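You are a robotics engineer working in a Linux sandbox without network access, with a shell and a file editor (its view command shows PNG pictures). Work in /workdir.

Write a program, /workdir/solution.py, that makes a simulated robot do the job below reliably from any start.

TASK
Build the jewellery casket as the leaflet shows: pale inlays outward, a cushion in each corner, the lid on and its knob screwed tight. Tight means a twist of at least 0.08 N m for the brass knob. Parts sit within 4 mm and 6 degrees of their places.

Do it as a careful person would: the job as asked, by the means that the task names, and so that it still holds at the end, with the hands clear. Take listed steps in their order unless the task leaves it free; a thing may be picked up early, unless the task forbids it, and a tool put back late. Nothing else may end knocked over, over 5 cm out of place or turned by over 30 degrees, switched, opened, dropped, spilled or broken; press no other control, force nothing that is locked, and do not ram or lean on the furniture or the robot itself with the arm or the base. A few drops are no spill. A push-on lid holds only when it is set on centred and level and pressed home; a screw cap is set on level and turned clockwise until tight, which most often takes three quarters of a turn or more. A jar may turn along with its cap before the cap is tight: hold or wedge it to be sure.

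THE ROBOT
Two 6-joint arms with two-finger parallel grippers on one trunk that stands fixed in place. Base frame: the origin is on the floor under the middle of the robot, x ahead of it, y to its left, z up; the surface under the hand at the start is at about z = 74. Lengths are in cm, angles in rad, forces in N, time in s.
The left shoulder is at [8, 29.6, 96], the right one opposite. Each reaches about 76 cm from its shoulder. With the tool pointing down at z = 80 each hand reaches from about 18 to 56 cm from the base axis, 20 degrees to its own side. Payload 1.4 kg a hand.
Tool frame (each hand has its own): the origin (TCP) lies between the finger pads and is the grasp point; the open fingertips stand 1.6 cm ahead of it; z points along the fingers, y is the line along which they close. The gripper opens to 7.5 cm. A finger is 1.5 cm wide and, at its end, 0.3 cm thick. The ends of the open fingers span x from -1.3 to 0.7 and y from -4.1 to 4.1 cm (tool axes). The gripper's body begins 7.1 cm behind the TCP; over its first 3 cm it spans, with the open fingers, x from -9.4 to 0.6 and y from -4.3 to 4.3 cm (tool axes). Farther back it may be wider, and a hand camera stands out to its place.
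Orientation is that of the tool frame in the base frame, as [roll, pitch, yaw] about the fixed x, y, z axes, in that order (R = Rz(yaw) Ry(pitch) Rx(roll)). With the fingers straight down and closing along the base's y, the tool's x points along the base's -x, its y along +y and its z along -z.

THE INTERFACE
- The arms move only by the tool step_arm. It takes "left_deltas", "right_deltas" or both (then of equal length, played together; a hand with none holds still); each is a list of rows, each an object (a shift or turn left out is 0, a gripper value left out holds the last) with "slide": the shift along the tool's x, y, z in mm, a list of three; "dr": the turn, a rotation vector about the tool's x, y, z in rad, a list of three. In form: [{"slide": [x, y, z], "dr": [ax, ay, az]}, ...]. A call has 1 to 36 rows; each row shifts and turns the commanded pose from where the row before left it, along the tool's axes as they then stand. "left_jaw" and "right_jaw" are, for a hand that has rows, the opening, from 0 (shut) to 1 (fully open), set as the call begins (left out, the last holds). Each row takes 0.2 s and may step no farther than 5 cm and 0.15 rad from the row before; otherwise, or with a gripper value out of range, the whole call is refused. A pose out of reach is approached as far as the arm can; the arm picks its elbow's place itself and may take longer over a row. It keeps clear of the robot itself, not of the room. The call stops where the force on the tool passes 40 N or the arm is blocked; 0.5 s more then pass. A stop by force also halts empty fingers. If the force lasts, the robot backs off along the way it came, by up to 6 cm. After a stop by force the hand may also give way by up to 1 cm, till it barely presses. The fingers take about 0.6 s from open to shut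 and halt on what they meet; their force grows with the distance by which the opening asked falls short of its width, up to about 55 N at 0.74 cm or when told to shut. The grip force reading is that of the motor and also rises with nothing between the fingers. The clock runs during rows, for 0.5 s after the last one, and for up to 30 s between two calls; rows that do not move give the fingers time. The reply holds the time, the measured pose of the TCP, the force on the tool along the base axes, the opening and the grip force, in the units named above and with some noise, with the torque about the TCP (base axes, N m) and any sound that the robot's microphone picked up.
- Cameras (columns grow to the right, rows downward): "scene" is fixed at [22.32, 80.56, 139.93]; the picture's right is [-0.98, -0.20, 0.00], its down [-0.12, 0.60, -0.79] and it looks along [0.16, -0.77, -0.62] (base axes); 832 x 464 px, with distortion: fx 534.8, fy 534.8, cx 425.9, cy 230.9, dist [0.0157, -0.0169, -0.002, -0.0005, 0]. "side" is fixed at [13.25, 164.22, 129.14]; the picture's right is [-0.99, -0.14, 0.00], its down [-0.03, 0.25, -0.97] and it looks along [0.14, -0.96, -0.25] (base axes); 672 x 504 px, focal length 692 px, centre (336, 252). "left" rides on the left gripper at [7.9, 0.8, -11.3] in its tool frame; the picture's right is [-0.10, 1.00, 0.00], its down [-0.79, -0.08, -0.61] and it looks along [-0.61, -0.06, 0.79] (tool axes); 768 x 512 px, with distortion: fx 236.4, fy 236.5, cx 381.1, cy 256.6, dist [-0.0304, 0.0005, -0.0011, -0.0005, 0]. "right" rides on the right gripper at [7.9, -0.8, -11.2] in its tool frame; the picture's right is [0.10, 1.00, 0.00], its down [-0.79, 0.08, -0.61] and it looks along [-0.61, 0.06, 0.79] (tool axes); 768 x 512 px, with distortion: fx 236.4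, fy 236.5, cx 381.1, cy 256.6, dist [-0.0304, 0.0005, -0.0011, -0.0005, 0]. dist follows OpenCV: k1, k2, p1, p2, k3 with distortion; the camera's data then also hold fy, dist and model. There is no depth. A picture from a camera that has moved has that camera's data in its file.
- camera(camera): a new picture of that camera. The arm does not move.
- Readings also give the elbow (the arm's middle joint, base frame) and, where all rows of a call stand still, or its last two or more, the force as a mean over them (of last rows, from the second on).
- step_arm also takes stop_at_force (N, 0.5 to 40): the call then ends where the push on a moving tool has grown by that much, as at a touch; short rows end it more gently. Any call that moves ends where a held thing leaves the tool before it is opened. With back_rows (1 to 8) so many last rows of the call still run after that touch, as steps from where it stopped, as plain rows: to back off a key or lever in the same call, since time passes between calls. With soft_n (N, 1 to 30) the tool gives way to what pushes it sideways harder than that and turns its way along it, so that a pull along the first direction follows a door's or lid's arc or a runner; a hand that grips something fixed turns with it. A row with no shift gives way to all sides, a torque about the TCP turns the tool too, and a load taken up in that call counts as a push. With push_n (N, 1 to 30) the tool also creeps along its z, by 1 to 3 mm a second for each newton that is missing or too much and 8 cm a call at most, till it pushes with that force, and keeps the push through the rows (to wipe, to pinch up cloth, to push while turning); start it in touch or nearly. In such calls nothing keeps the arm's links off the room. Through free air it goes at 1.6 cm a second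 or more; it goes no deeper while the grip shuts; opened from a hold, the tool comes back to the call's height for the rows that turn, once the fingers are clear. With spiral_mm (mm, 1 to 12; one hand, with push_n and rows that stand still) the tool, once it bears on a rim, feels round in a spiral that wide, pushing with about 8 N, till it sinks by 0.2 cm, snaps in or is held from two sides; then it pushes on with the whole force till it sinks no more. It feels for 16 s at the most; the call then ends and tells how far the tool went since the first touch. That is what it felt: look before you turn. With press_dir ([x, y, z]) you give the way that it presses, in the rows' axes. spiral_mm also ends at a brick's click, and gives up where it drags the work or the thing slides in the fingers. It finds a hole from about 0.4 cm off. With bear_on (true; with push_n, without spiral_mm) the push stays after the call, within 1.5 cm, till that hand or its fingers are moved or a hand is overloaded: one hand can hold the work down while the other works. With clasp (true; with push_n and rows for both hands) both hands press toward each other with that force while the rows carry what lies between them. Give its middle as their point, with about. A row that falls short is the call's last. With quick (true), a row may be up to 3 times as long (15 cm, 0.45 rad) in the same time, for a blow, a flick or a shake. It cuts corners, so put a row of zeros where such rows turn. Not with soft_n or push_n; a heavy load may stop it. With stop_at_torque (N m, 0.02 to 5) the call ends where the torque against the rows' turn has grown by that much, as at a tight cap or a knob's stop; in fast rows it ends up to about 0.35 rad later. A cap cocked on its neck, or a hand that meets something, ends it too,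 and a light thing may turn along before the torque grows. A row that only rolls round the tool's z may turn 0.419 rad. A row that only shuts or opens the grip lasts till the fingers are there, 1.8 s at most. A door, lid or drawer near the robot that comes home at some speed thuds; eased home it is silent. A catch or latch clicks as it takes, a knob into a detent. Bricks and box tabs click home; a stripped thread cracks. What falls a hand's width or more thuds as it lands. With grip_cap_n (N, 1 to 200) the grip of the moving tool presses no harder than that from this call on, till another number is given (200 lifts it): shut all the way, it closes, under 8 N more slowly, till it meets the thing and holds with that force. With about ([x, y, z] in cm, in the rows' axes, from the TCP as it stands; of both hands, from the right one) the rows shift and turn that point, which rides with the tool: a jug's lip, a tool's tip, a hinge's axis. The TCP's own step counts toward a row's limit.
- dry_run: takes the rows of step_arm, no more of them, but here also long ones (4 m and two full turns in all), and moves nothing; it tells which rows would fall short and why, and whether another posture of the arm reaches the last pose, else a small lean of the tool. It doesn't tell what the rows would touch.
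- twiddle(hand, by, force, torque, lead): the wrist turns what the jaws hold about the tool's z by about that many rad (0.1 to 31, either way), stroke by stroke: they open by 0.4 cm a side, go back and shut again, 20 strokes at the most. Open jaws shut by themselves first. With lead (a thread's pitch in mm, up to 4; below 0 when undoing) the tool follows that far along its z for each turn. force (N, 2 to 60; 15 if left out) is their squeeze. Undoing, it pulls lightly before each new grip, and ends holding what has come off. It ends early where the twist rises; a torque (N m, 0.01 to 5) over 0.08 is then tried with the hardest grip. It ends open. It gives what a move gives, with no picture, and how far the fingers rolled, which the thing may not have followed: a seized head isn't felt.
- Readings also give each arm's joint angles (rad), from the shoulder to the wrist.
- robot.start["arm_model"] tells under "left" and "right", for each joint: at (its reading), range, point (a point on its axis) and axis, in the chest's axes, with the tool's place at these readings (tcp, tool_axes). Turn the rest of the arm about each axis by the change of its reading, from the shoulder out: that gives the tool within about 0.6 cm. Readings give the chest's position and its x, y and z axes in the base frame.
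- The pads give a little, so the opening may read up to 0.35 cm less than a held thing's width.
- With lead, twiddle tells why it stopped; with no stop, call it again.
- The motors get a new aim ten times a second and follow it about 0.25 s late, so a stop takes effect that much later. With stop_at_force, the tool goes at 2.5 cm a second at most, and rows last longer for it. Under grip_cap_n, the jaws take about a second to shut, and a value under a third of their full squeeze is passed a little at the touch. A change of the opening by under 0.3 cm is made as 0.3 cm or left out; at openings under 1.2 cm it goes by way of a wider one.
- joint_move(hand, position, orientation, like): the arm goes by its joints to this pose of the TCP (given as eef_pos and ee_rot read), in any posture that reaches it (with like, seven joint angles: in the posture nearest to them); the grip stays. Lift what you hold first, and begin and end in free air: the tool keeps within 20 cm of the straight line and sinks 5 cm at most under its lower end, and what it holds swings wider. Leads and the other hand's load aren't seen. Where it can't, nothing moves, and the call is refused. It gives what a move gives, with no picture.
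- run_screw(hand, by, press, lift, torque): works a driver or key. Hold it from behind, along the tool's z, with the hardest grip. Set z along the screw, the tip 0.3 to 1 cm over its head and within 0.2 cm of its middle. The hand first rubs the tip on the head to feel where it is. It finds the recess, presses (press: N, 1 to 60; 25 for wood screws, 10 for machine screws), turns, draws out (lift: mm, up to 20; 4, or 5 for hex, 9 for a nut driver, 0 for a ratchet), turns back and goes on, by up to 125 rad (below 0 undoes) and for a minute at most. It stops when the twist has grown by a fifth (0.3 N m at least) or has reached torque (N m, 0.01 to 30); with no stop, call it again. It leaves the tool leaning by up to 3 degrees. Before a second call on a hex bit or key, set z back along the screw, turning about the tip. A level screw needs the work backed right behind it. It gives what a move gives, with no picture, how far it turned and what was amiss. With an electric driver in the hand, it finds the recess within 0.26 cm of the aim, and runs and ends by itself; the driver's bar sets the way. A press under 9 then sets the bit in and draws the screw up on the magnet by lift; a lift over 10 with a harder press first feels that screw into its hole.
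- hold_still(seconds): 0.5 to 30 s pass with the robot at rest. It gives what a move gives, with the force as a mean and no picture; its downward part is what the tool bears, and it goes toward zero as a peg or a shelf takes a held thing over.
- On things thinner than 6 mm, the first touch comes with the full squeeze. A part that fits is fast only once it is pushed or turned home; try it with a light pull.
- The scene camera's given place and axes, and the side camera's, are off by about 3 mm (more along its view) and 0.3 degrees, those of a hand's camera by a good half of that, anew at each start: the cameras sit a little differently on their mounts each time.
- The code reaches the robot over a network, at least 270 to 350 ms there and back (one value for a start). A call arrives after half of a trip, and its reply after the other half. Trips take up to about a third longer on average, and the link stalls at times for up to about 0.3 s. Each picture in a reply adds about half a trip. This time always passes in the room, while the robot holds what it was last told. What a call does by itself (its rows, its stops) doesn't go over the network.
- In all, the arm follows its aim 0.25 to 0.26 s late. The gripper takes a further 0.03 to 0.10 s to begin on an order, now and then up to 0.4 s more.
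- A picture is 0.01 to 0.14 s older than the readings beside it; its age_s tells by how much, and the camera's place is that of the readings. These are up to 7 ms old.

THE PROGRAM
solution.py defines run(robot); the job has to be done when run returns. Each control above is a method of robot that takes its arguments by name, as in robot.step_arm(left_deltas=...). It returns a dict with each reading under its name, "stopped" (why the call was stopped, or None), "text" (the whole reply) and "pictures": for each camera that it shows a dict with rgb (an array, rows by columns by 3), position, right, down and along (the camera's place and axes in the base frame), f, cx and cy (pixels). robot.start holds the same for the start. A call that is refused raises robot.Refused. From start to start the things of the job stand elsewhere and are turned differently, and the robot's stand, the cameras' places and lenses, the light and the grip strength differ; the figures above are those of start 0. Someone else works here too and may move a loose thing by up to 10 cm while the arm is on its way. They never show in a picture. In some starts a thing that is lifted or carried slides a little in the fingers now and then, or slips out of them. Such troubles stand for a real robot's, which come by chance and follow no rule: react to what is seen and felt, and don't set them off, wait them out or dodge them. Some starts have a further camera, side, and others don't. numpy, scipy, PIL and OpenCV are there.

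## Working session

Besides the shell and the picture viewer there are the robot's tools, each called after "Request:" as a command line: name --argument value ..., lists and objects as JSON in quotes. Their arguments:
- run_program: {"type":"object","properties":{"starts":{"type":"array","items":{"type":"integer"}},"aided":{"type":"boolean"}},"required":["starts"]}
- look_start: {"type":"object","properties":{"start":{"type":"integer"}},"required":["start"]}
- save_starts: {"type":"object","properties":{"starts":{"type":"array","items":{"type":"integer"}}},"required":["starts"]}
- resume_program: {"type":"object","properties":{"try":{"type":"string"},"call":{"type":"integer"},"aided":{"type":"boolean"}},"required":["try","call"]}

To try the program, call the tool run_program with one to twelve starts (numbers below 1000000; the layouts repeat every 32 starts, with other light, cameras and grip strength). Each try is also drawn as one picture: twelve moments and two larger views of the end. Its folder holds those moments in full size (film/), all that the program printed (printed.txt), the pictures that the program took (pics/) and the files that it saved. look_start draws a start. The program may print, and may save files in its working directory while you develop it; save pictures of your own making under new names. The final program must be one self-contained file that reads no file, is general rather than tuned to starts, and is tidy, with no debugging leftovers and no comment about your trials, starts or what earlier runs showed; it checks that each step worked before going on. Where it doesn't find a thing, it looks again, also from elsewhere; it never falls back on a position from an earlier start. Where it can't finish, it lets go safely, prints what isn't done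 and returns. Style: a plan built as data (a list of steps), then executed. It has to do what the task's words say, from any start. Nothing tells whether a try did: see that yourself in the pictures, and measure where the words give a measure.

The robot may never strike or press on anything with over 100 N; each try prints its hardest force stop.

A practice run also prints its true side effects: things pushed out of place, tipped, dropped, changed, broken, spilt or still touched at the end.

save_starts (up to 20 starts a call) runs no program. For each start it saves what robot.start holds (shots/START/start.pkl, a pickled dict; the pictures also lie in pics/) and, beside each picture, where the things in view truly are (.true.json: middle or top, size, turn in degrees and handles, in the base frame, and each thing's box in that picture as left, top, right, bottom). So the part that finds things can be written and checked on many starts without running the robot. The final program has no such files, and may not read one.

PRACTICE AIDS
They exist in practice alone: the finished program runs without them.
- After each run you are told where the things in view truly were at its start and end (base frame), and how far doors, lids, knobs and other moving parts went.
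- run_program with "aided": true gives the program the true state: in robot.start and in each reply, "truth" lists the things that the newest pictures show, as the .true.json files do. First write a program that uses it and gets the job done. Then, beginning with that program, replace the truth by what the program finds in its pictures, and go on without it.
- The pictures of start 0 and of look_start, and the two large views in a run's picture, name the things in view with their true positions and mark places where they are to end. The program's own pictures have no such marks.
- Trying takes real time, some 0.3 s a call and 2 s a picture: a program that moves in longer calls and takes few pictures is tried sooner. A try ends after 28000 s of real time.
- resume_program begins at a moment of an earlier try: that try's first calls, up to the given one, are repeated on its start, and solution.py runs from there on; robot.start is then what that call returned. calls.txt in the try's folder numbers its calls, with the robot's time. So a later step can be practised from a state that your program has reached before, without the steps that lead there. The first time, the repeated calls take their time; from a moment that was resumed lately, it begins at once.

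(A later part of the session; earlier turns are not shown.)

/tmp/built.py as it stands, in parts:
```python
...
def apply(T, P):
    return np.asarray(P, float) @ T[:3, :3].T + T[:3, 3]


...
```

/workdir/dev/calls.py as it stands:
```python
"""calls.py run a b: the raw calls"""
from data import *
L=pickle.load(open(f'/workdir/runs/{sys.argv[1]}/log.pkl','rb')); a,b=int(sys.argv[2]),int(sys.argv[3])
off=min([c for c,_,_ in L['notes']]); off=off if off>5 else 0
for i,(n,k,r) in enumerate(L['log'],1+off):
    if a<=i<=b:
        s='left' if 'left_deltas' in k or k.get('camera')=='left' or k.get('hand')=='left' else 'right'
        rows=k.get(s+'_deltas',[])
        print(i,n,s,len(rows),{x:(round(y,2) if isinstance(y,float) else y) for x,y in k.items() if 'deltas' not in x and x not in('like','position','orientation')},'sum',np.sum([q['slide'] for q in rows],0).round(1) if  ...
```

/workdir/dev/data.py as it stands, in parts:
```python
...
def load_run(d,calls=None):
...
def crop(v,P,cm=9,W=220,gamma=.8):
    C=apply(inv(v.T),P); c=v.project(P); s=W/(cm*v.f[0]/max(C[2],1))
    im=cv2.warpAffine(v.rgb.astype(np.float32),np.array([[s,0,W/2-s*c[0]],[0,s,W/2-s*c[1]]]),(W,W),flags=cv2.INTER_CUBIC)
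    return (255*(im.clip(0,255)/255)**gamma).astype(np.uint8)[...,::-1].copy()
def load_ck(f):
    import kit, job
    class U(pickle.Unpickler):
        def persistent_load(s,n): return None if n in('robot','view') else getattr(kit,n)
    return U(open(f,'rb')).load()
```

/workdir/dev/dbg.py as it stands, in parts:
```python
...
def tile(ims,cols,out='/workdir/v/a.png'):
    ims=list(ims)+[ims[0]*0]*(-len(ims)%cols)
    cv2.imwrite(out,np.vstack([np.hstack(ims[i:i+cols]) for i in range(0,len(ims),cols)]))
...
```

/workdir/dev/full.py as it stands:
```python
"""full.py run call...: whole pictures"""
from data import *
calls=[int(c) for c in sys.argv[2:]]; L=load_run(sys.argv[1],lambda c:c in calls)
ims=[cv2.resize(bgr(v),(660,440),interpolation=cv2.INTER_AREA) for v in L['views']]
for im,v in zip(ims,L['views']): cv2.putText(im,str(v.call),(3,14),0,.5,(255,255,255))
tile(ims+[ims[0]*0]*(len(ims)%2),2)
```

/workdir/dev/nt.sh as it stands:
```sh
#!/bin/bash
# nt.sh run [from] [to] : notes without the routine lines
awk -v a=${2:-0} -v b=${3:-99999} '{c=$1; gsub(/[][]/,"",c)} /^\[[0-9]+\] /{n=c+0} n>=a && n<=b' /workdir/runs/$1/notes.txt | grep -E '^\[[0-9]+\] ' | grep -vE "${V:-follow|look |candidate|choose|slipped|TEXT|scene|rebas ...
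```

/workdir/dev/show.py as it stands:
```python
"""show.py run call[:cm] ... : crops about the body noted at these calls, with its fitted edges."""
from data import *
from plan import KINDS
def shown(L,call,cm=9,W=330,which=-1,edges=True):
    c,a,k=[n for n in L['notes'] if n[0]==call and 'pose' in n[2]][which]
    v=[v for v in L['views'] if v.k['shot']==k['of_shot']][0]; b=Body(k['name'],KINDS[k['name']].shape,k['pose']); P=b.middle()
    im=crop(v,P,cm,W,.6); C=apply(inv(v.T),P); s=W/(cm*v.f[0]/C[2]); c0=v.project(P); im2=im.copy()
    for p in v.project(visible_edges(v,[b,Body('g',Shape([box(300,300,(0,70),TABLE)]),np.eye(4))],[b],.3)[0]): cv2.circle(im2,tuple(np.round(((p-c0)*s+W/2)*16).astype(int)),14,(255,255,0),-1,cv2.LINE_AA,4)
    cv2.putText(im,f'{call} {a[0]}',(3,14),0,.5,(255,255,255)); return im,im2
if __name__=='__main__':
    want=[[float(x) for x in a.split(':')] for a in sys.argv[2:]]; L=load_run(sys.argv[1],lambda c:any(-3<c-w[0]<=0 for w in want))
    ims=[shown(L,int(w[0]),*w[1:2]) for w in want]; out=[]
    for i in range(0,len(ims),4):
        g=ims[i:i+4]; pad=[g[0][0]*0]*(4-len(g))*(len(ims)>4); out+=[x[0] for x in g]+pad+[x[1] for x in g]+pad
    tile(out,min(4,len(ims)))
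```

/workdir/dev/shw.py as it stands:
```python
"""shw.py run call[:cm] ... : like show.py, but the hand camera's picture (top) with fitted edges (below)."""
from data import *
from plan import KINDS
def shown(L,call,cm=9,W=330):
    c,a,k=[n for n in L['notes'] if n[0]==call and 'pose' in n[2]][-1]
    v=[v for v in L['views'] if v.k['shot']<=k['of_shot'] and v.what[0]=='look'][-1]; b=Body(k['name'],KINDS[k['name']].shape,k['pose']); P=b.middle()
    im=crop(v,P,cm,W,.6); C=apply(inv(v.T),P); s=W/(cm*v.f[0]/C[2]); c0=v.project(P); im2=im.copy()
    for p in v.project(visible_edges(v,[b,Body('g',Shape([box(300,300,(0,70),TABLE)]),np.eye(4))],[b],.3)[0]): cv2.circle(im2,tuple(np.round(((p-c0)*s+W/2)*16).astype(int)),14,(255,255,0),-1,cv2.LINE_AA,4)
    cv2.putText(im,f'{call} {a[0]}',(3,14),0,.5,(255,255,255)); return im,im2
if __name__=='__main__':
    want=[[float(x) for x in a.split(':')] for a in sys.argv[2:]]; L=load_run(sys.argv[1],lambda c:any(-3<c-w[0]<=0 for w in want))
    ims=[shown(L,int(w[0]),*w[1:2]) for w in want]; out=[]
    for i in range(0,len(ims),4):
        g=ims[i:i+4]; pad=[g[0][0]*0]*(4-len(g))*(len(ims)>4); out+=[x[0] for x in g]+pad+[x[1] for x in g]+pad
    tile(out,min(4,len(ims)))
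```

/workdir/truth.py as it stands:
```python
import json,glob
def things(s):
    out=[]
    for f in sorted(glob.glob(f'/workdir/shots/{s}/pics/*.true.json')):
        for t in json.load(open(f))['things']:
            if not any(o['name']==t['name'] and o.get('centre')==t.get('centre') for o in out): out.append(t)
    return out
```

```bash
cd /workdir/dev; ./nt.sh 032_start3039 1085 1350 | grep -v "jaw\|nudged\|aim\|pushed" | cut -c1-170
```

```text
[1087] inspect cushion True 0.415 [0. 0. 0.] 66 [0.37 -0.1 0. -0. -0. 4.5]
[1095] button 0.571 [0. 0.5]
[1095] held 0.424 [0.87 -0.15 -0.42 -0.01 0.02 0.09]
[1099] button 0.472 [-0.5 0.5]
[1099] held 0.14 [0.31 0.19 0.03 -0.01 -0.04 -0.01]
[1102] button 0.487 [1. 0.]
[1102] held -0.043 [-0.3 -0.23 -0.23 -0. -0.08 -0.01]
[1103] dropping [-0.52 -0.22 32.76 -0.55 0.91 0.04]
[1109] button 0.526 [0.5 0.5]
[1109] bedded 0 True [-0.61 -0.22 0.]
[1109] CHECKPOINT lid
[1109] move right [48.37 -22.1 77.14] [45.73 3.03 81.08] True 0.0 tool [0. -20. 27.57]
[1114] inspect lid True 0.476 [0. 0. 0.] 156 [0.01 -0.05 -0.01 0.02 0.05 -0.06]
[1117] inspect lid True 0.464 [0. 0. 0.] 143 [0.02 -0.14 -0.01 0.05 0. 0.14]
[1128] held 0.462 [-0.06 0.43 -0.4 0.05 0.35 0.14]
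[1132] held 0.334 [-0.07 -0.05 0.06 0.01 -0.12 0.06]
[1132] insert lid lean 0.0 q [0.72 0.88 0.77 1.14 -0.1 0.16]
[1135] held 0.422 [0.04 -0.1 -0.02 -0.09 -0.11 -0.01]
[1139] landed wish [-0.03 0.02 -0.01] seen [-0.91 -1.39 -4.74 -0.96 0.62 -0.14] read [-1.34 -1.18 -5.4]
[1140] sink -0.45 0.057 [10.1 10.4 0.6]
[1141] sunk 0 0.469 [-0.48 -0.44 0.47 -0.1 0.06 -0.08]
[1146] left lid 0.474 230 [-0.3 -0.71 0.07 0.14 0.24 0.14] gain 1.997 [-0.5 -0.67 0.38 0.09 0.47 0.12]
[1146] CHECKPOINT knob
[1146] move right [37.59 -21.74 76.32] [45.73 3.03 82.36] True 0.0 tool [0. -20. 57.57]
[1151] inspect knob True 0.405 [0. 0. 0.] 65 [0.8 -0.3 0. 0. 0. 0.]
[1154] inspect knob True 0.254 [0. 0. 0.] 75 [-1.1 -0.3 0. 0. 0. 0.]
[1162] held 0.416 [-0.25 -0.14 0.09 0. -0. -0.]
[1166] held 0.391 [0.1 0. 0.28 -0. 0. -0.]
[1169] held 0.362 [-0.14 0.16 0.37 -0. 0. -0.]
[1174] landed [0.47 -0.71 5.45 -0.9 0.29 -0.19]
[1180] knob 3.5 0.384 lid 0.417 [0.85 -1.04 -0.03 -0. 0.04 0.24]
[1180] CHECKPOINT tighten
[1182] screw left 10.0 30 -90
[1185] knob 3.2 0.33 lid 0.457 [0.92 -1.05 -0.01 0.01 0. 0.31]
[1187] knob 3.8 0.379 lid 0.445 [0.79 -1.19 -0.03 -0. 0.04 0.09]
[1190] stroke 1 0.07 0 2.38 12.7 18.715 [-1.9 1.4 -4.2]
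[1195] knob 3.5 0.327 lid 0.402 [-1.13 -0.85 -0.04 -0.01 0.03 -2.44]
[1198] stroke 2 0.11 0 2.4 15.1 20.503 [4.8 -3.2 -0.7]
[1203] knob 3.2 0.351 lid 0.374 [-2.17 -1.89 -0.03 -0. 0.02 -3.47]
[1206] stroke 3 0.12 0 2.4 16.6 16.988 [0.4 -0.6 -1.8]
[1211] knob 2.8 0.372 lid 0.351 [-3. -2.18 -0.03 0. 0.02 -4.17]
[1214] stroke 4 0.13 0 2.38 14.7 17.131 [-3.6 2.4 -4.5]
[1220] knob 2.8 0.364 lid 0.358 [-3.81 -2.5 -0.03 -0. 0.02 -4.78]
[1223] stroke 5 0.11 0 2.4 13.9 15.125 [-0.2 1.4 -5.1]
[1228] knob 2.8 0.353 lid 0.358 [-4.11 -2.76 -0.03 -0.01 0.02 -5.32]
[1231] stroke 6 0.09 0 2.4 14.4 19.581 [-5. 3.7 -5.2]
[1236] knob 2.8 0.375 lid 0.36 [-4.75 -3.26 -0.03 -0.01 0.03 -5.72]
[1239] stroke 7 0.07 0 2.4 14.1 21.166 [-1.9 1.7 -4.3]
[1244] knob 2.5 0.353 lid 0.354 [-4.13 -2.97 -0.03 0. 0.03 -5.]
[1247] stroke 8 0.11 0 2.4 14.5 17.589 [-1.8 1.6 -4.7]
[1252] knob 2.1 0.355 lid 0.36 [-4.14 -2.49 -0.03 0.01 0.03 -5.24]
[1255] stroke 9 0.14 0 2.38 13.0 22.437 [4.2 -2.3 -2.6]
[1261] knob 1.5 0.336 lid 0.345 [-3.56 -2.79 -0.03 -0. 0.03 -5.08]
[1264] stroke 10 0.1 0 2.4 13.7 18.54 [-2.4 0.9 -3.8]
[1269] knob 1.2 0.351 lid 0.367 [-4.62 -2.94 -0.03 -0.01 0.03 -6.08]
[1272] stroke 11 0.1 0 2.4 14.7 22.55 [-3.3 3.5 -4.4]
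[1277] knob 0.9 0.348 lid 0.371 [-5.23 -3.31 -0.03 -0.01 0.04 -6.59]
[1280] stroke 12 0.11 0 2.38 13.5 18.05 [-2.6 2.5 -4.9]
[1285] knob 1.1 0.35 lid 0.367 [-5.44 -3.44 -0.03 -0.01 0.04 -6.86]
[1288] stroke 13 0.13 0 2.4 15.0 17.966 [-5.1 3.6 -6.3]
[1293] knob 0.8 0.354 lid 0.385 [-5.62 -3.69 -0.03 -0. 0.03 -6.85]
[1296] stroke 14 0.12 0 2.4 14.3 21.625 [6. -5.3 -0.7]
[1302] knob 0.5 0.368 lid 0.408 [-6.09 -3.86 -0.03 -0.01 0.03 -7.57]
[1305] stroke 15 0.12 0 2.38 13.7 18.257 [-1. 1. -2.9]
[1310] knob 0.2 0.356 lid 0.36 [-5.66 -3.3 -0.02 -0.01 0.03 -6.93]
[1313] stroke 16 0.14 0 2.4 15.2 18.089 [-2.3 2.3 -2.6]
[1318] knob -0.2 0.382 lid 0.39 [-5.56 -3.4 -0.02 -0.02 0.03 -7.19]
[1321] stroke 17 0.12 0 2.38 13.1 20.176 [-1.4 0.2 -2.1]
[1326] knob -0.2 0.357 lid 0.402 [-6.4 -4.01 -0.02 -0.02 0.01 -7.73]
[1329] stroke 18 0.18 0 2.38 15.8 31.726 [1.3 -0.8 -2.8]
[1334] knob 5.9 -0.254 lid -0.281 [-6.14 -3.39 0. 0. -0. -8.73]
[1338] TROUBLE the left arm was stopped: stopped in row 28 (left hand): the held thing left the tool; the commanded pose is now the measured one
[1341] CHECKPOINT tighten
[1341] screw left 10.0 15 -105
[1344] knob -2.7 -0.213 lid -0.268 [-6.4 -3.38 0. 0. -0. -9.68]
[1346] knob -0.9 -0.198 lid -0.257 [-5.95 -2.72 -0. -0. 0. -9.86]
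[1348] TROUBLE the fingers did not close on the knob
[1349] CHECKPOINT tighten
[1349] screw left 10.0 15 -105
```

```bash
cd /workdir/dev; python full.py 032_start3039 1187 1293 1326 1334; python calls.py 032_start3039 1319 1338 | cut -c1-200; grep -A1 -h "stroke" ../runs/032_start3033/notes.txt | grep stroke | tail -4;  grep -h "\] knob" ../runs/032_start30{33,14,15,36}/notes.txt | awk 'NR%5==0' | cut -c1-100
```

```text
1319 step_arm left 7 {'grip_cap_n': 16, 'left_jaw': 0.0} sum [0. 0. 0.] pos [45.26, 2.0, 85.78] F [-5.3, 3.0, 0.5] gap 2.38 
1320 dry_run left 33 {} sum [  9.8   0.5 -23. ] pos None F None gap None 
1321 step_arm left 33 {} sum [  9.8   0.5 -23. ] pos [44.51, 1.88, 85.96] F [-1.4, 0.2, -2.1] gap 2.38 
1322 step_arm left 1 {} sum [ 5.1 -1.9 12.3] pos [44.53, 1.93, 85.88] F [-0.9, 0.2, -0.7] gap 2.38 
1323 step_arm left 4 {'grip_cap_n': 200, 'left_jaw': 0.48} sum [0. 0. 0.] pos [44.52, 1.91, 85.88] F [-2.1, 2.0, -1.5] gap 3.59 
1324 dry_run left 20 {} sum [ 9.   4.2 10.8] pos None F None gap None 
1325 step_arm left 23 {} sum [9.9 2.8 5.9] pos [45.25, 1.86, 85.77] F [-2.4, 1.9, -0.8] gap 3.59 
1326 camera left 0 {'camera': 'left'} sum  pos None F None gap None 
1327 step_arm left 7 {'grip_cap_n': 16, 'left_jaw': 0.0} sum [0. 0. 0.] pos [45.2, 1.93, 85.75] F [-0.9, -0.5, 1.4] gap 2.38 
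1328 dry_run left 33 {} sum [ 10.6   0.4 -23.3] pos None F None gap None 
1329 step_arm left 33 {} sum [ 10.6   0.4 -23.3] pos [44.26, 1.55, 85.93] F [1.3, -0.8, -2.8] gap 2.38 
1330 step_arm left 1 {} sum [ 2.2 -4.  13. ] pos [44.27, 1.51, 85.89] F [2.7, -2.7, -1.6] gap 2.38 
1331 step_arm left 4 {'grip_cap_n': 200, 'left_jaw': 0.48} sum [0. 0. 0.] pos [44.27, 1.51, 85.89] F [1.8, -1.9, -0.3] gap 3.59 
1332 dry_run left 20 {} sum [11.4  6.4  9.9] pos None F None gap None 
1333 step_arm left 23 {} sum [12.2  5.2  5.1] pos [45.25, 1.74, 85.79] F [-1.0, 0.9, -0.1] gap 3.59 
1334 camera left 0 {'camera': 'left'} sum  pos None F None gap None 
1335 step_arm left 7 {'grip_cap_n': 16, 'left_jaw': 0.0} sum [0. 0. 0.] pos [45.34, 1.66, 85.8] F [-6.5, 3.0, 0.3] gap 2.32 
1336 dry_run left 33 {} sum [  9.5  -0.  -22.9] pos None F None gap None 
1337 step_arm left 33 {} sum [  9.5  -0.  -22.9] pos [44.01, 1.35, 85.87] F [-0.4, -0.9, -2.6] gap 0.57 stopped in row 28 (left hand):
1338 step_arm left 4 {'grip_cap_n': 200, 'left_jaw': 0.51} sum [0. 0. 0.] pos [43.96, 1.24, 85.79] F [0.6, -1.0, 0.0] gap 3.81 
[1035] stroke 16 0.14 0 2.38 14.4 19.32 [ 7.6 -3.9  0.2]
[1043] stroke 17 0.1 0 2.4 15.0 18.763 [10.2 -4.8 -0.6]
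[1051] stroke 18 0.43 1 2.4 14.8 49.833 [10.4 -4.7 -0.4]
[1057] stroke 19 0.42 2 2.38 14.1 46.683 [ 8.9 -4.6 -0.3]
[925] knob 3.5 0.374 lid 0.399 [-0.5  -0.27 -0.05  0.01  0.01 -2.08]
[966] knob 1.8 0.374 lid 0.426 [-0.13  0.95 -0.01  0.   -0.01 -1.16]
[1007] knob 0.8 0.381 lid 0.439 [ 0.26  0.05 -0.   -0.   -0.   -1.61]
[1048] knob -0.8 0.36 lid 0.439 [ 0.31  0.51 -0.01 -0.   -0.01 -1.63]
[934] knob 4.2 0.415 lid 0.273 [ 2.69 -1.17  0.02 -0.01  0.01 -0.04]
[975] knob 3.8 0.416 lid 0.288 [ 0.37 -1.15  0.02 -0.01  0.01 -1.29]
[1016] knob 2.5 0.421 lid 0.283 [ 0.34 -1.09  0.02 -0.    0.01 -1.39]
[1057] knob 1.2 0.419 lid 0.286 [ 0.45 -1.33  0.02 -0.01  0.01 -1.47]
[1095] knob -0.5 0.399 lid 0.449 [ 0.65 -0.1  -0.03 -0.01 -0.   -2.49]
[907] knob 3.5 0.374 lid 0.45 [-0.29  1.38 -0.01  0.01  0.03 -1.42]
[948] knob 2.5 0.378 lid 0.442 [-0.88  0.82 -0.03  0.03  0.04 -1.  ]
[989] knob 0.9 0.353 lid 0.457 [-0.32  1.25 -0.01  0.01  0.03 -1.51]
[1030] knob -0.2 0.342 lid 0.458 [-0.31  1.56 -0.01  0.01  0.03 -1.53]
[862] knob 3.9 0.42 lid 0.45 [ 1.74  1.91 -0.03  0.02  0.07  0.49]
[893] knob 3.2 0.355 lid 0.415 [-0.02  0.59 -0.02 -0.    0.02 -1.62]
[934] knob 1.8 0.354 lid 0.407 [-0.14  0.63 -0.02 -0.    0.02 -1.51]
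[975] knob 0.8 0.362 lid 0.418 [ 0.12  0.85 -0.04  0.    0.01 -1.65]
[1016] knob 0.1 0.34 lid 0.399 [ 0.25  0.07 -0.04 -0.    0.01 -2.62]
```

View /workdir/v/a.png

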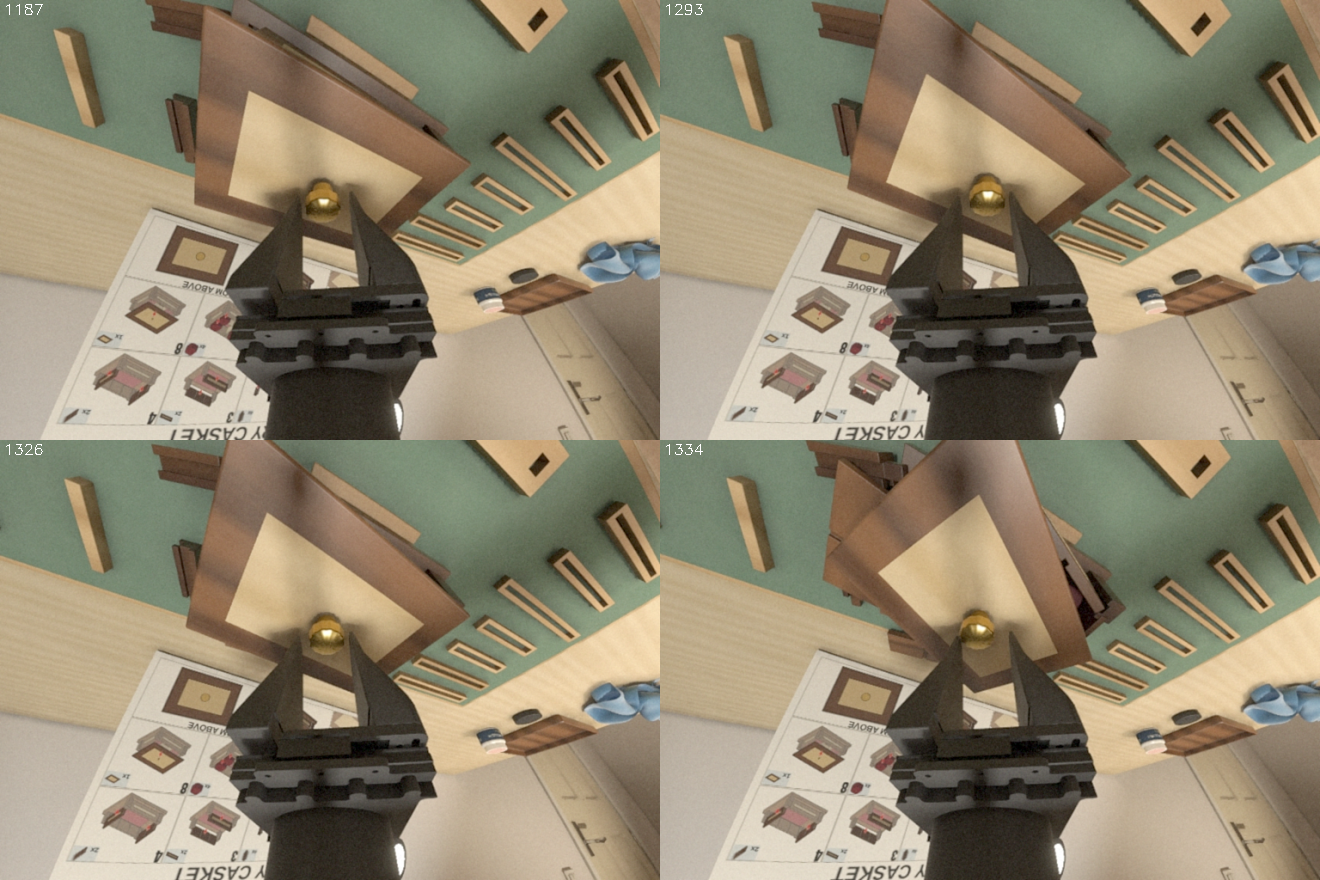

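```bash
cd /workdir/dev; cat fp.py; grep " aim " ../runs/032_start3039/notes.txt | cut -c1-100 | tail -22; python - <<'E'
from data import *
L=load_run('032_start3039',lambda c: c in (600,811,1128,1146,1162) or 1132<=c<=1135)
J=load_ck('/workdir/runs/032_start3039/ck1109.pkl'); S=J['world'].S
ims=[crop(v,apply(S,(0,0,79)),26,440) for v in L['views'] if v.what[0]=='scene' or v.call>1130][:6]
print([(v.call,v.what[0]) for v in L['views']]); tile(ims,3)
E
```

```text
"""fp.py x y cm run:call ...: the views of the surveys that ended at these calls, cropped round a bench point"""
from data import *
ims=[]
for a in sys.argv[4:]:
    d,call=a.split(':'); call=int(call); L=load_run(d,lambda c:call-29<=c<=call)
    ck=[f for f in sorted(glob.glob(f'/workdir/runs/{d}/ck*.pkl')) if int(f[-8:-4])>=call-30][0]; W=load_ck(ck)['world']
    P=apply(W.S,(float(sys.argv[1]),float(sys.argv[2]),76)); row=[crop(v,P,float(sys.argv[3]),190,.8) for v in L['views'] if v.shows(P[None])[0]][:7]
    ims+=row+[row[0]*0]*(7-len(row))
tile(ims,7)
[378] aim post [ 0.02 -0.26  1.38 -0.74] 0.53
[418] aim post [-0.04  0.36 -0.28 -0.12] 0.084
[472] aim post [-0.23 -0.07  0.05 -0.16] -0.044
[523] aim post [-0.49  0.06  0.03 -0.18] -0.12
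[563] aim post [-0.8   0.26 -0.   -0.16] -0.218
[622] aim post [ 1.22 -0.57 -0.12  0.32] -0.469
[680] aim post [ 1.21 -0.56 -0.09  0.3 ] -0.458
[775] aim post [ 1.23 -0.56 -0.07  0.3 ] -0.457
[834] aim short panel [ 0.26 -0.33  0.16  0.4 ] 0.046
[886] aim long panel [ 0.46  0.67 -0.12 -0.8 ] 0.779
[957] aim long panel [ 0.68  0.7  -0.83 -0.65] 0.736
[1135] aim post [-0.   -0.21 -0.69  0.16 -0.07  0.35  1.22 -0.73] 0.109
[1169] aim lid [-0.4  -0.85] 0.0
[(600, 'scene'), (811, 'scene'), (1128, 'scene'), (1132, 'scene'), (1134, 'look'), (1135, 'scene'), (1146, 'scene'), (1162, 'scene')]
```

View /workdir/v/a.png

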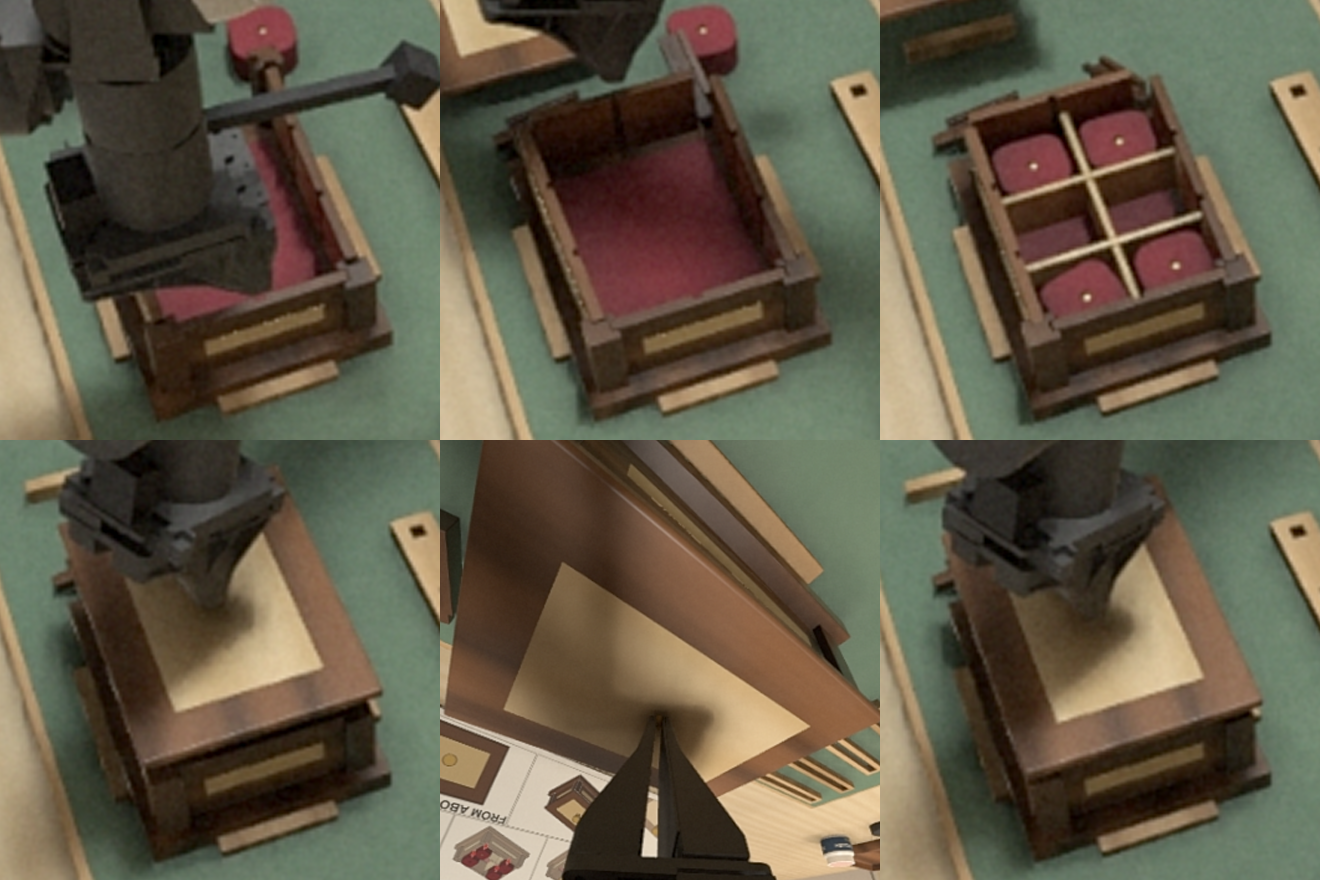

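```bash
cd /workdir/dev; ./nt.sh 032_start3039 128 161 | grep -v "jaw\|aim\|pushed" | cut -c1-150; python - <<'E'
from data import *
L=load_run('032_start3039',lambda c: c in (159,160,621,622,679,680,743,744,774,775))
ims=[]
for v in L['views']:
    J=load_ck('/workdir/runs/032_start3039/'+('ck0160.pkl' if v.call<200 else 'ck0600.pkl')); S=J['world'].S
    ims.append(crop(v,apply(S,(0,-8,79)),20,330)); cv2.putText(ims[-1],str(v.call),(3,14),0,.5,(255,255,255))
tile(ims[:8],4)
E
```

```text
[128] inspect post True 0.12 [-0.46 -0.24 0.] 66 [2.35 0.23 -0.03 -0.03 -0.01 1.91]
[130] inspect post True 0.224 [-0.64 -0.12 -0.] 82 [3.65 0.41 0.06 0.01 0. -0.39]
[133] nudged 1.6 0.8 hover 0.658
[140] held -0.191 [0.07 0.05 -0.03 -0.02 0.01 0.04]
[144] held -0.228 [0.02 -0.09 -0.01 0.01 0.01 -0.03]
[144] insert post lean 0.0 q [0.31 1.09 0.54 1.3 0.54 -1.25]
[147] held -0.09 [0.04 0.01 -0.02 -0.04 0.02 0.03]
[150] nudged 2.6 0.8 1.6 0.4 hover 3.427
[152] landed wish [-0.03 0.02 -0.07] seen [1.14 -2.08 -5.38 -1.16 -0.44 -0.12] read [0.99 -2. -6.02]
[153] sink -0.45 0.13 [13.8 4.1 -0.9]
[154] sunk 0 1.434 [0.98 -1.69 1.43 -0.16 -0.15 -0.15]
[160] left post 0.172 132 [1.27 -0.65 -0. 0.02 -0.02 -1.63] gain 23.42 [1.52 0.45 7.53 1. -0.32 -1.16]
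[160] grooves [-0.74 -0.09 0.] 0.0
[160] CHECKPOINT post
[160] move left [38.06 -7.51 78.2] [44.66 8.17 75.45] True 0.0 tool [0. -10. -90.06]
```

View /workdir/v/a.png

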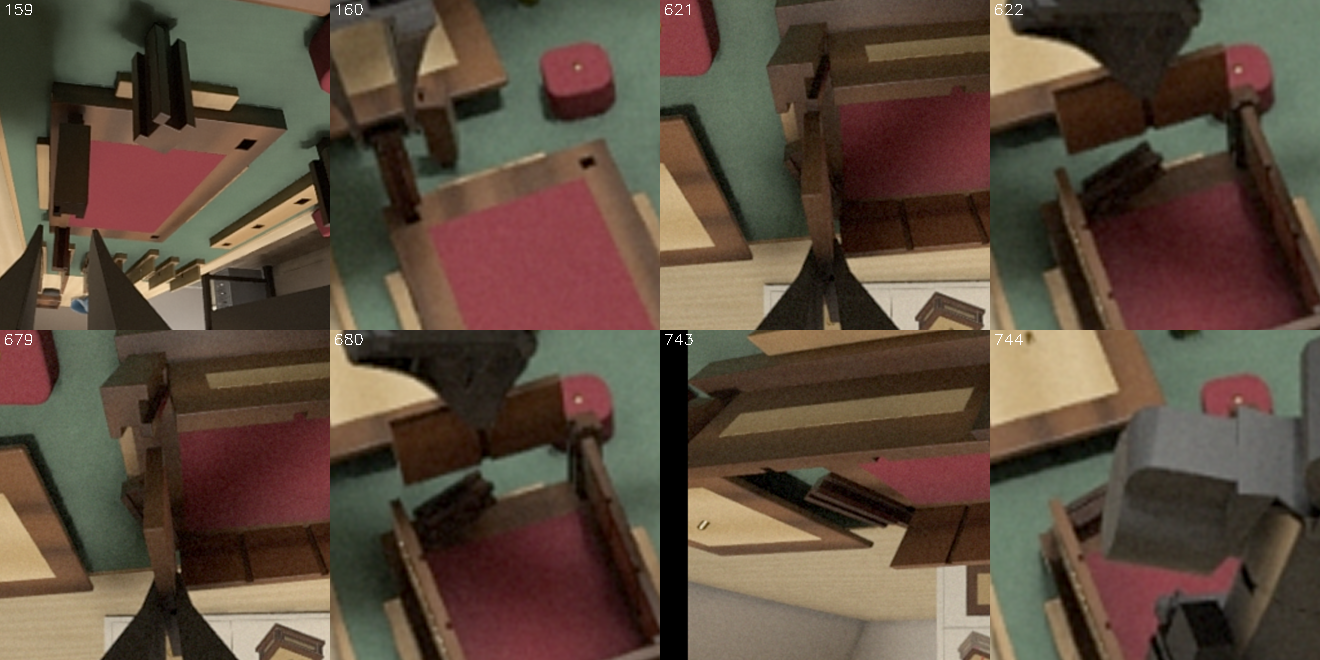

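```bash
cd /workdir/dev; ./nt.sh 032_start3039 25 128 | grep  "move\|inspect\|held\|left \|TROUBLE" | cut -c1-140; python shw.py 032_start3039 128:12 130:12 140:12 147:12
```

```text
[25] mount left 1.0 [1.55 2.36 -1.18 -0.03 0.01 -0.08]
[28] mount left 1.0 [1.54 2.37 -1.17 -0.03 0.01 -0.08]
[31] mount left 1.0 [1.54 2.37 -1.18 -0.03 0.01 -0.07]
[31] move left [26.57 9.78 77.12] [55.86 8.16 75.45] True 0.0 tool [0. 20. 89.94]
[36] inspect post True 0.172 [-0.23 -1. 0.] 36 [10.44 -15.01 0.06 -0.02 0. -4.23]
[36] TROUBLE the post lies otherwise than it seemed
[38] move left [27.61 8.28 77.13] [55.86 8.16 75.45] True 0.0 tool [0. 20. 89.94]
[43] inspect post False 0.004 [-1. -0.23 -0.] 59 [-13.87 12.12 -0. 0.05 0.08 62.82]
[43] TROUBLE the post is not where it was seen
[74] move left [26.57 9.73 77.12] [55.86 8.16 75.45] True 0.0 tool [0. 20. 89.94]
[79] inspect post True 0.083 [-1. -1. -0.] 111 [-0.06 0.22 0.01 0.01 -0. -3.57]
[82] inspect post True 0.047 [-1. -1. -0.] 105 [-0.09 -0.27 -0.01 0.02 0.01 -0.28]
[93] held 0.138 [-0.12 0.02 -0.04 -0.02 -0.07 0.]
[98] held 0.174 [0.28 0.01 0.11 -0.02 0.1 -0.]
[101] held 0.163 [0.09 0.04 0.04 -0.01 0.13 0.01]
[121] left post 0.365 98 [-0.33 0.21 -0. 0. -0.05 -1.1] gain -2.549 [-0.31 -0.69 7.51 0.29 -0.16 -1.19]
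[121] move right [60.81 -9.44 77.13] [55.84 -7.84 75.45] True 0.0 tool [-0. -35. 89.94]
[128] inspect post True 0.12 [-0.46 -0.24 0.] 66 [2.35 0.23 -0.03 -0.03 -0.01 1.91]
```

View /workdir/v/a.png

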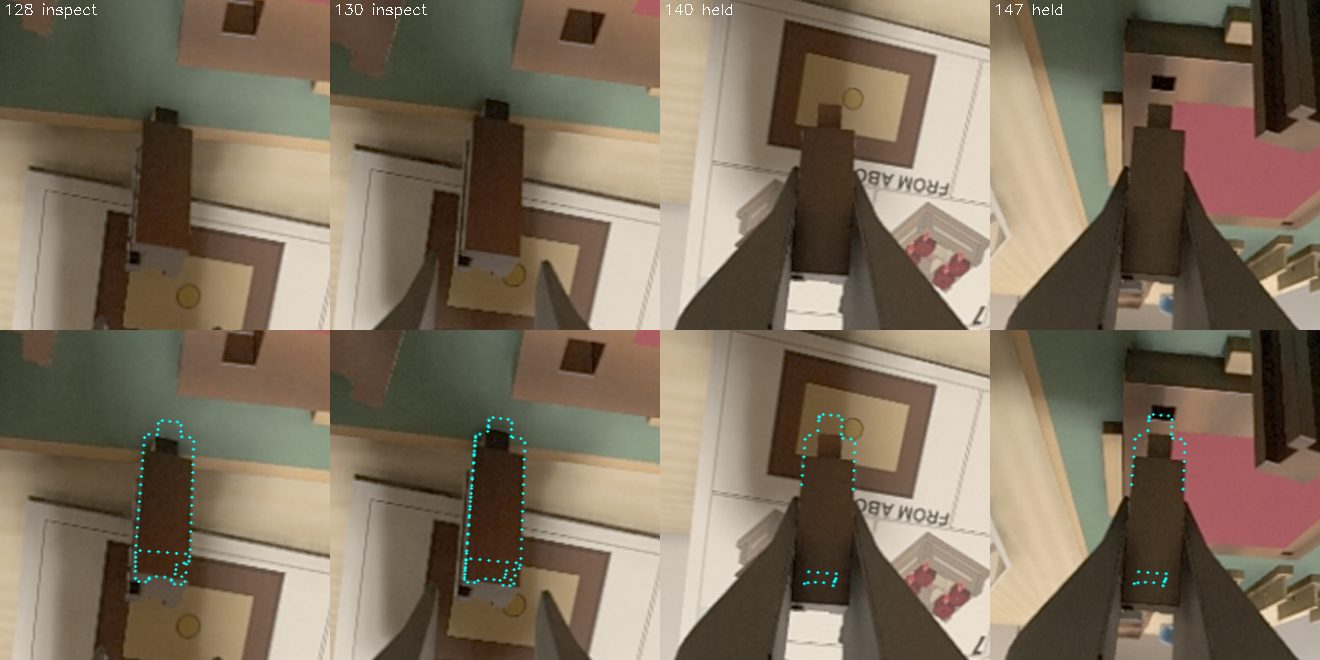

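```bash
cd /workdir/dev; python shw.py 032_start3039 36:12 79:12 82:12 93:12; grep -h "inspect post\|inspect knob\|inspect cushion" ../runs/032_*/notes.txt | awk '{print $3,$5}' | sort -k1,1 -k2,2n | awk '{a[$1]=a[$1]" "$2} END{for(k in a) print k,a[k]}' | cut -c1-330
```

```text
knob  0.254 0.35 0.365 0.367 0.378 0.387 0.405 0.414 0.416 0.418
post  0.004 0.047 0.066 0.083 0.12 0.131 0.131 0.145 0.155 0.172 0.178 0.191 0.199 0.218 0.224 0.237 0.257 0.26 0.265 0.276 0.279 0.279 0.284 0.29 0.29 0.291 0.292 0.306 0.31 0.31 0.32 0.32 0.325 0.331 0.331 0.335 0.336 0.338 0.339 0.341 0.345 0.346 0.349 0.349 0.356 0.358 0.364 0.365 0.365 0.367 0.369 0.372 0.373 0.374 0.374 0.
cushion  -0.112 0.179 0.372 0.378 0.383 0.389 0.391 0.391 0.393 0.401 0.402 0.402 0.403 0.407 0.41 0.411 0.414 0.414 0.414 0.414 0.415 0.416 0.416 0.417 0.417 0.418 0.419 0.419 0.419 0.419 0.419 0.421 0.421 0.421 0.421 0.421 0.421 0.421 0.421 0.421 0.421 0.421 0.421 0.421 0.421 0.422 0.422 0.422 0.422 0.422 0.422 0.422 0.422 0.4
```

View /workdir/v/a.png

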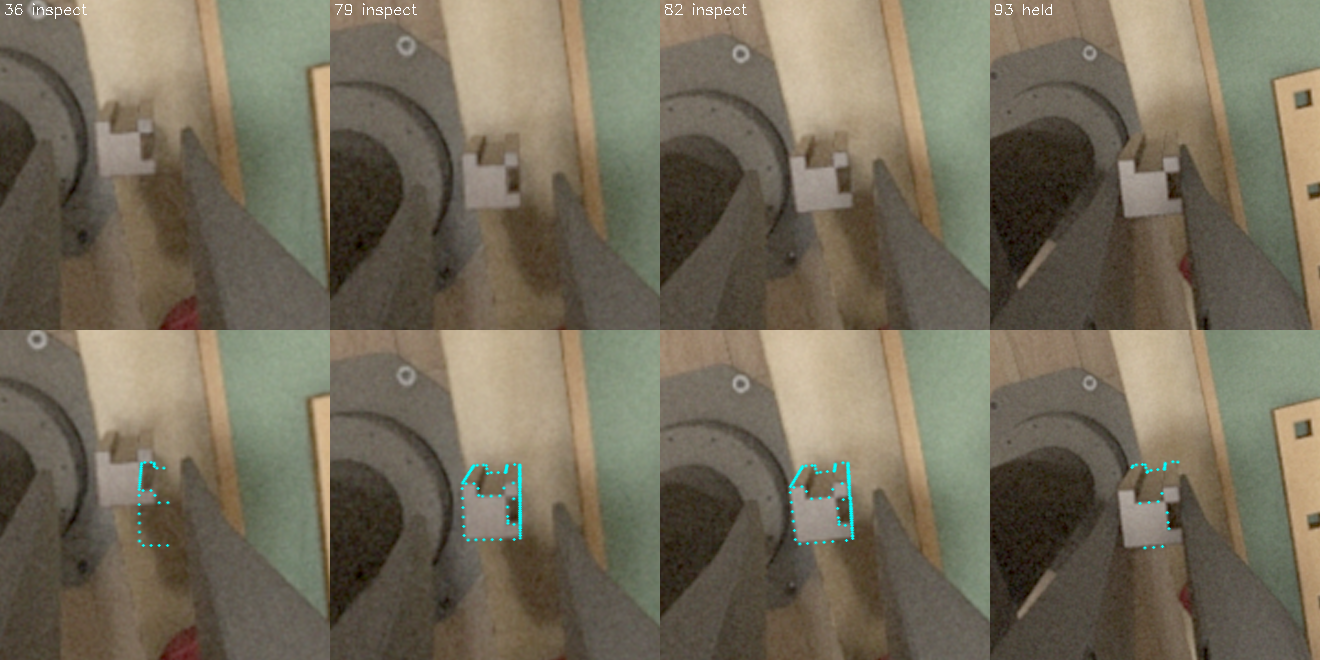

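```bash
cd /workdir/dev; for d in ../runs/032_*; do echo -n "${d:13}: "; awk '/ insert /{n=$3; if($4!="lean") n=$3 substr($4,1,1); n=substr($3,1,1) substr(n,length(n),1)} / sunk /{printf "%s%s(%.0f) ",n,$3,$4} / shaken /{printf "~"} / poked /{printf "POKE "} /bedded/{printf "c%s ",substr($4,1,1)}' $d/notes.txt; echo; done; ./nt.sh 032_start3039 465 590 | grep "landed\|sunk\|shaken\|insert\|held\|aim" | cut -c1-130
```

```text
tart3011: pt1(-1) pt0(-0) pt0(-0) pt0(0) lp0(-1) lp0(0) 
tart3014: pt0(-0) pt0(-0) pt3(-0) pt2(0) lp0(-1) lp0(0) sp0(0) sp1(1) ld0(0) cd2(-0) ~cd0(0) cT cT cT cT ld0(0) 
tart3015: pt2(-1) pt0(-0) pt0(0) pt0(-0) lp0(0) lp0(1) sp0(-1) sp0(-0) ld0(-0) cd0(0) cd0(0) cT cT cT cT ld0(0) 
tart3016: pt0(2) pt1(3) pt4(0) pt0(1) 
tart3021: pt1(-0) pt0(-0) pt0(0) pt0(-0) lp0(-0) lp0(-1) 
tart3033: pt0(-0) pt1(-0) pt0(0) pt2(0) lp0(-1) lp0(-0) sp0(-0) sp1(0) ld0(0) ~cd0(-0) cd0(-0) cT cT cT ld0(1) 
tart3036: pt1(-0) pt0(-0) pt0(-0) pt1(0) lp0(-1) lp0(-0) sp0(0) sp0(-0) sp2(-0) ld0(0) cd0(-0) cd0(0) cT cF POKE cT POKE cT POKE cT cT cT ld0(2) 
tart3039: pt1(-1) pt0(1) pt1(-0) pt0(0) lp0(-0) ~~~~lp0(7) ~~~sp13(-0) ~~~~~~~~~~~~~~sp0(18) ~~~~~~~~~~~~~~sp1(18) ~~~~~sp0(1) ld2(0) cd3(-0) cd0(0) cT cT cT cT ld0(0) 
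[465] held 0.161 [-0.08 0.14 0.16 0.08 0.11 0.16]
[469] held 0.32 [-0.08 -0.09 -0.08 0.02 -0.19 -0.09]
[469] insert short panel lean 0.0 q [-0.43 0.86 0.74 1.49 0.02 -0.44]
[472] held 0.349 [0.08 -0.1 -0. 0.04 0.12 -0.]
[472] aim post [-0.23 -0.07 0.05 -0.16] -0.044
[480] landed wish [-0.03 0.02 -0.02] seen [-0.82 -0.45 -0.03 -0.98 0.36 -0.07] read [-0.5 -0.53 -0.81]
[485] landed wish [-0.01 0.06 0.] seen [-0.04 -0.05 -0.16 -1.02 0.25 -0.06] read [0.18 -0.68 -0.81]
[493] landed wish [0.1 0.09 0.01] seen [0.46 -0.37 -0.35 -1.12 0.12 -0.07] read [0.26 -0.36 -0.96]
[504] landed wish [-0.01 0.26 0.06] seen [-0.51 1.34 0.46 -0.58 0.35 0.05] read [-0.36 0.31 -0.57]
[511] landed wish [-0.03 0.1 0.11] seen [1.2 -0.65 -0.32 -1.12 -0.03 0.33] read [0.56 -0.81 -1.16]
[519] landed wish [-0.03 0.19 0.03] seen [0.77 0.3 -0.15 -0.9 -0.01 0.] read [0.33 0.34 -1.01]
[523] held 0.355 [-0. 0. 0.01 -0.09 -0.03 0.06]
[523] aim post [-0.49 0.06 0.03 -0.18] -0.12
[527] landed wish [-0.18 0.08 0.06] seen [0.29 1.25 0.15 -0.24 0.19 0.12] read [-0.02 0.58 -0.83]
[534] landed wish [-0.18 0.08 0.06] seen [-0.16 -0.44 -0.22 -0.71 0.28 0.12] read [-0.3 -0.61 -1.18]
[539] landed wish [-0.07 0.31 0.04] seen [-0.52 0.46 -0.02 -0.49 0.35 0.12] read [-0.47 -0.12 -0.98]
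[543] landed wish [-0.01 0.26 0.06] seen [-0.37 -0.06 -0.26 -0.62 0.33 0.13] read [-0.61 -0.73 -1.36]
[549] landed wish [0.04 0.36 -0.12] seen [0.65 0.58 -0.15 -0.51 -0.01 -0.23] read [0.08 0.35 -0.96]
[559] landed wish [0.04 0.16 0.06] seen [0.37 -0.09 -0.3 -0.68 0.06 0.01] read [-0.28 -0.7 -1.51]
[563] held 0.327 [-0. -0.01 -0.06 -0.09 0.1 -0.]
[563] aim post [-0.8 0.26 -0. -0.16] -0.218
[569] landed wish [-0.04 0.4 -0.06] seen [-0.19 -0.52 -0.55 -1.02 0.35 -0.17] read [0.09 -0.07 -1.47]
[580] landed wish [-0.04 0.4 -0.06] seen [-1.24 -0.49 -1.54 -1.15 0.6 -0.18] read [-0.55 0.07 -2.53]
[587] shaken 1 22.1 [-0.67 -0.96 22.1 0.07 -0.14 -0.12]
```

```bash
cd /workdir/dev; grep -h "dropping\|bedded\|poked" ../runs/032_start3036/notes.txt | cut -c1-120; grep -h "dropping" ../runs/032_start30{14,15,33,39}/notes.txt | cut -c1-80; grep -h "bedded" ../runs/032_start30{14,15,33,39}/notes.txt | cut -c1-80;  python shw.py 032_start3036 $(grep bedded ../runs/032_start3036/notes.txt | sed -n 2,5p | sed -E 's/\[([0-9]+)\].*/\1:12/')
```

```text
[589] dropping [-0.65 -0.03 34.45 -0.11 -0.24  0.19]
[595] bedded 0 True [-3.28 -0.32  0.  ]
[629] dropping [-0.46 -0.16 34.32  0.56  0.03  0.01]
[635] bedded 0 False [0. 0. 0.]
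[640] poked [ 1.04 -1.74 27.99 -0.18 -0.13  0.52] [ 2.4  0.4 15.3]
[644] bedded 0 True [-3.04  6.59  0.  ]
[649] poked [ 7.53 -1.2  27.14 -0.27 -2.1  -0.22] [ 3.5  2.3 16.5]
[653] bedded 0.8 True [5.35 6.97 0.  ]
[658] poked [-5.6  -2.41 26.44 -0.97  1.38  0.72] [ 2.4  1.3 17. ]
[661] bedded -0.8 True [-0.47  4.54  0.  ]
[689] dropping [-1.28 -1.04 31.73 -0.55  1.1  -0.06]
[695] bedded 0 True [-1.75 -1.74  0.  ]
[725] dropping [-1.71  1.2  31.93  0.79  1.01  0.03]
[731] bedded 0 True [-2.16  0.05  0.  ]
[681] dropping [-1.69 -1.1  31.16 -1.13  0.16 -0.08]
[779] dropping [-3.87  2.38 28.33  1.3   0.77  0.19]
[815] dropping [-2.39 -1.58 30.31 -0.46  1.83 -0.28]
[849] dropping [-1.6   0.91 30.65  0.9   1.04 -0.08]
[692] dropping [-1.01 -0.48 30.95 -0.85 -0.01 -0.07]
[728] dropping [-2.88  0.82 32.56  0.95  0.45  0.01]
[765] dropping [-0.63 -0.22 31.1  -0.42  1.1  -0.04]
[799] dropping [-2.34  0.9  27.64  0.83  1.63  0.03]
[687] dropping [-1.9   0.9  30.38  1.    0.26  0.11]
[736] dropping [-1.12 -0.59 34.59 -0.74 -0.79  0.11]
[779] dropping [ 0.11  0.15 33.08  0.9   0.77  0.09]
[828] dropping [ 1.37 -0.84 34.4  -0.69  0.04 -0.1 ]
[999] dropping [-1.26  0.58 33.44  0.86  0.18 -0.02]
[1039] dropping [-0.34 -0.24 31.96 -0.36  0.13 -0.07]
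[1073] dropping [-0.87 -1.14 30.47  0.17  1.14  0.24]
[1103] dropping [-0.52 -0.22 32.76 -0.55  0.91  0.04]
[687] bedded 0 True [-3.88 -3.39  0.  ]
[785] bedded 0 True [-3.35  3.4   0.  ]
[821] bedded 0 True [-3.42 -1.65  0.  ]
[855] bedded 0 True [-1.21 -0.37  0.  ]
[698] bedded 0 True [-0.16 -0.12  0.  ]
[734] bedded 0 True [-3.29  1.03  0.  ]
[771] bedded 0 True [-2.22 -0.85  0.  ]
[805] bedded 0 True [-2.81  0.72  0.  ]
[693] bedded 0 True [-3.16  0.95  0.  ]
[785] bedded 0 True [-0.42 -1.43  0.  ]
[834] bedded 0 True [ 0.98 -1.85  0.  ]
[1005] bedded 0 True [-2.51  2.37  0.  ]
[1045] bedded 0 True [-0.16  0.8   0.  ]
[1079] bedded 0 True [-2.5  -2.44  0.  ]
[1109] bedded 0 True [-0.61 -0.22  0.  ]
```

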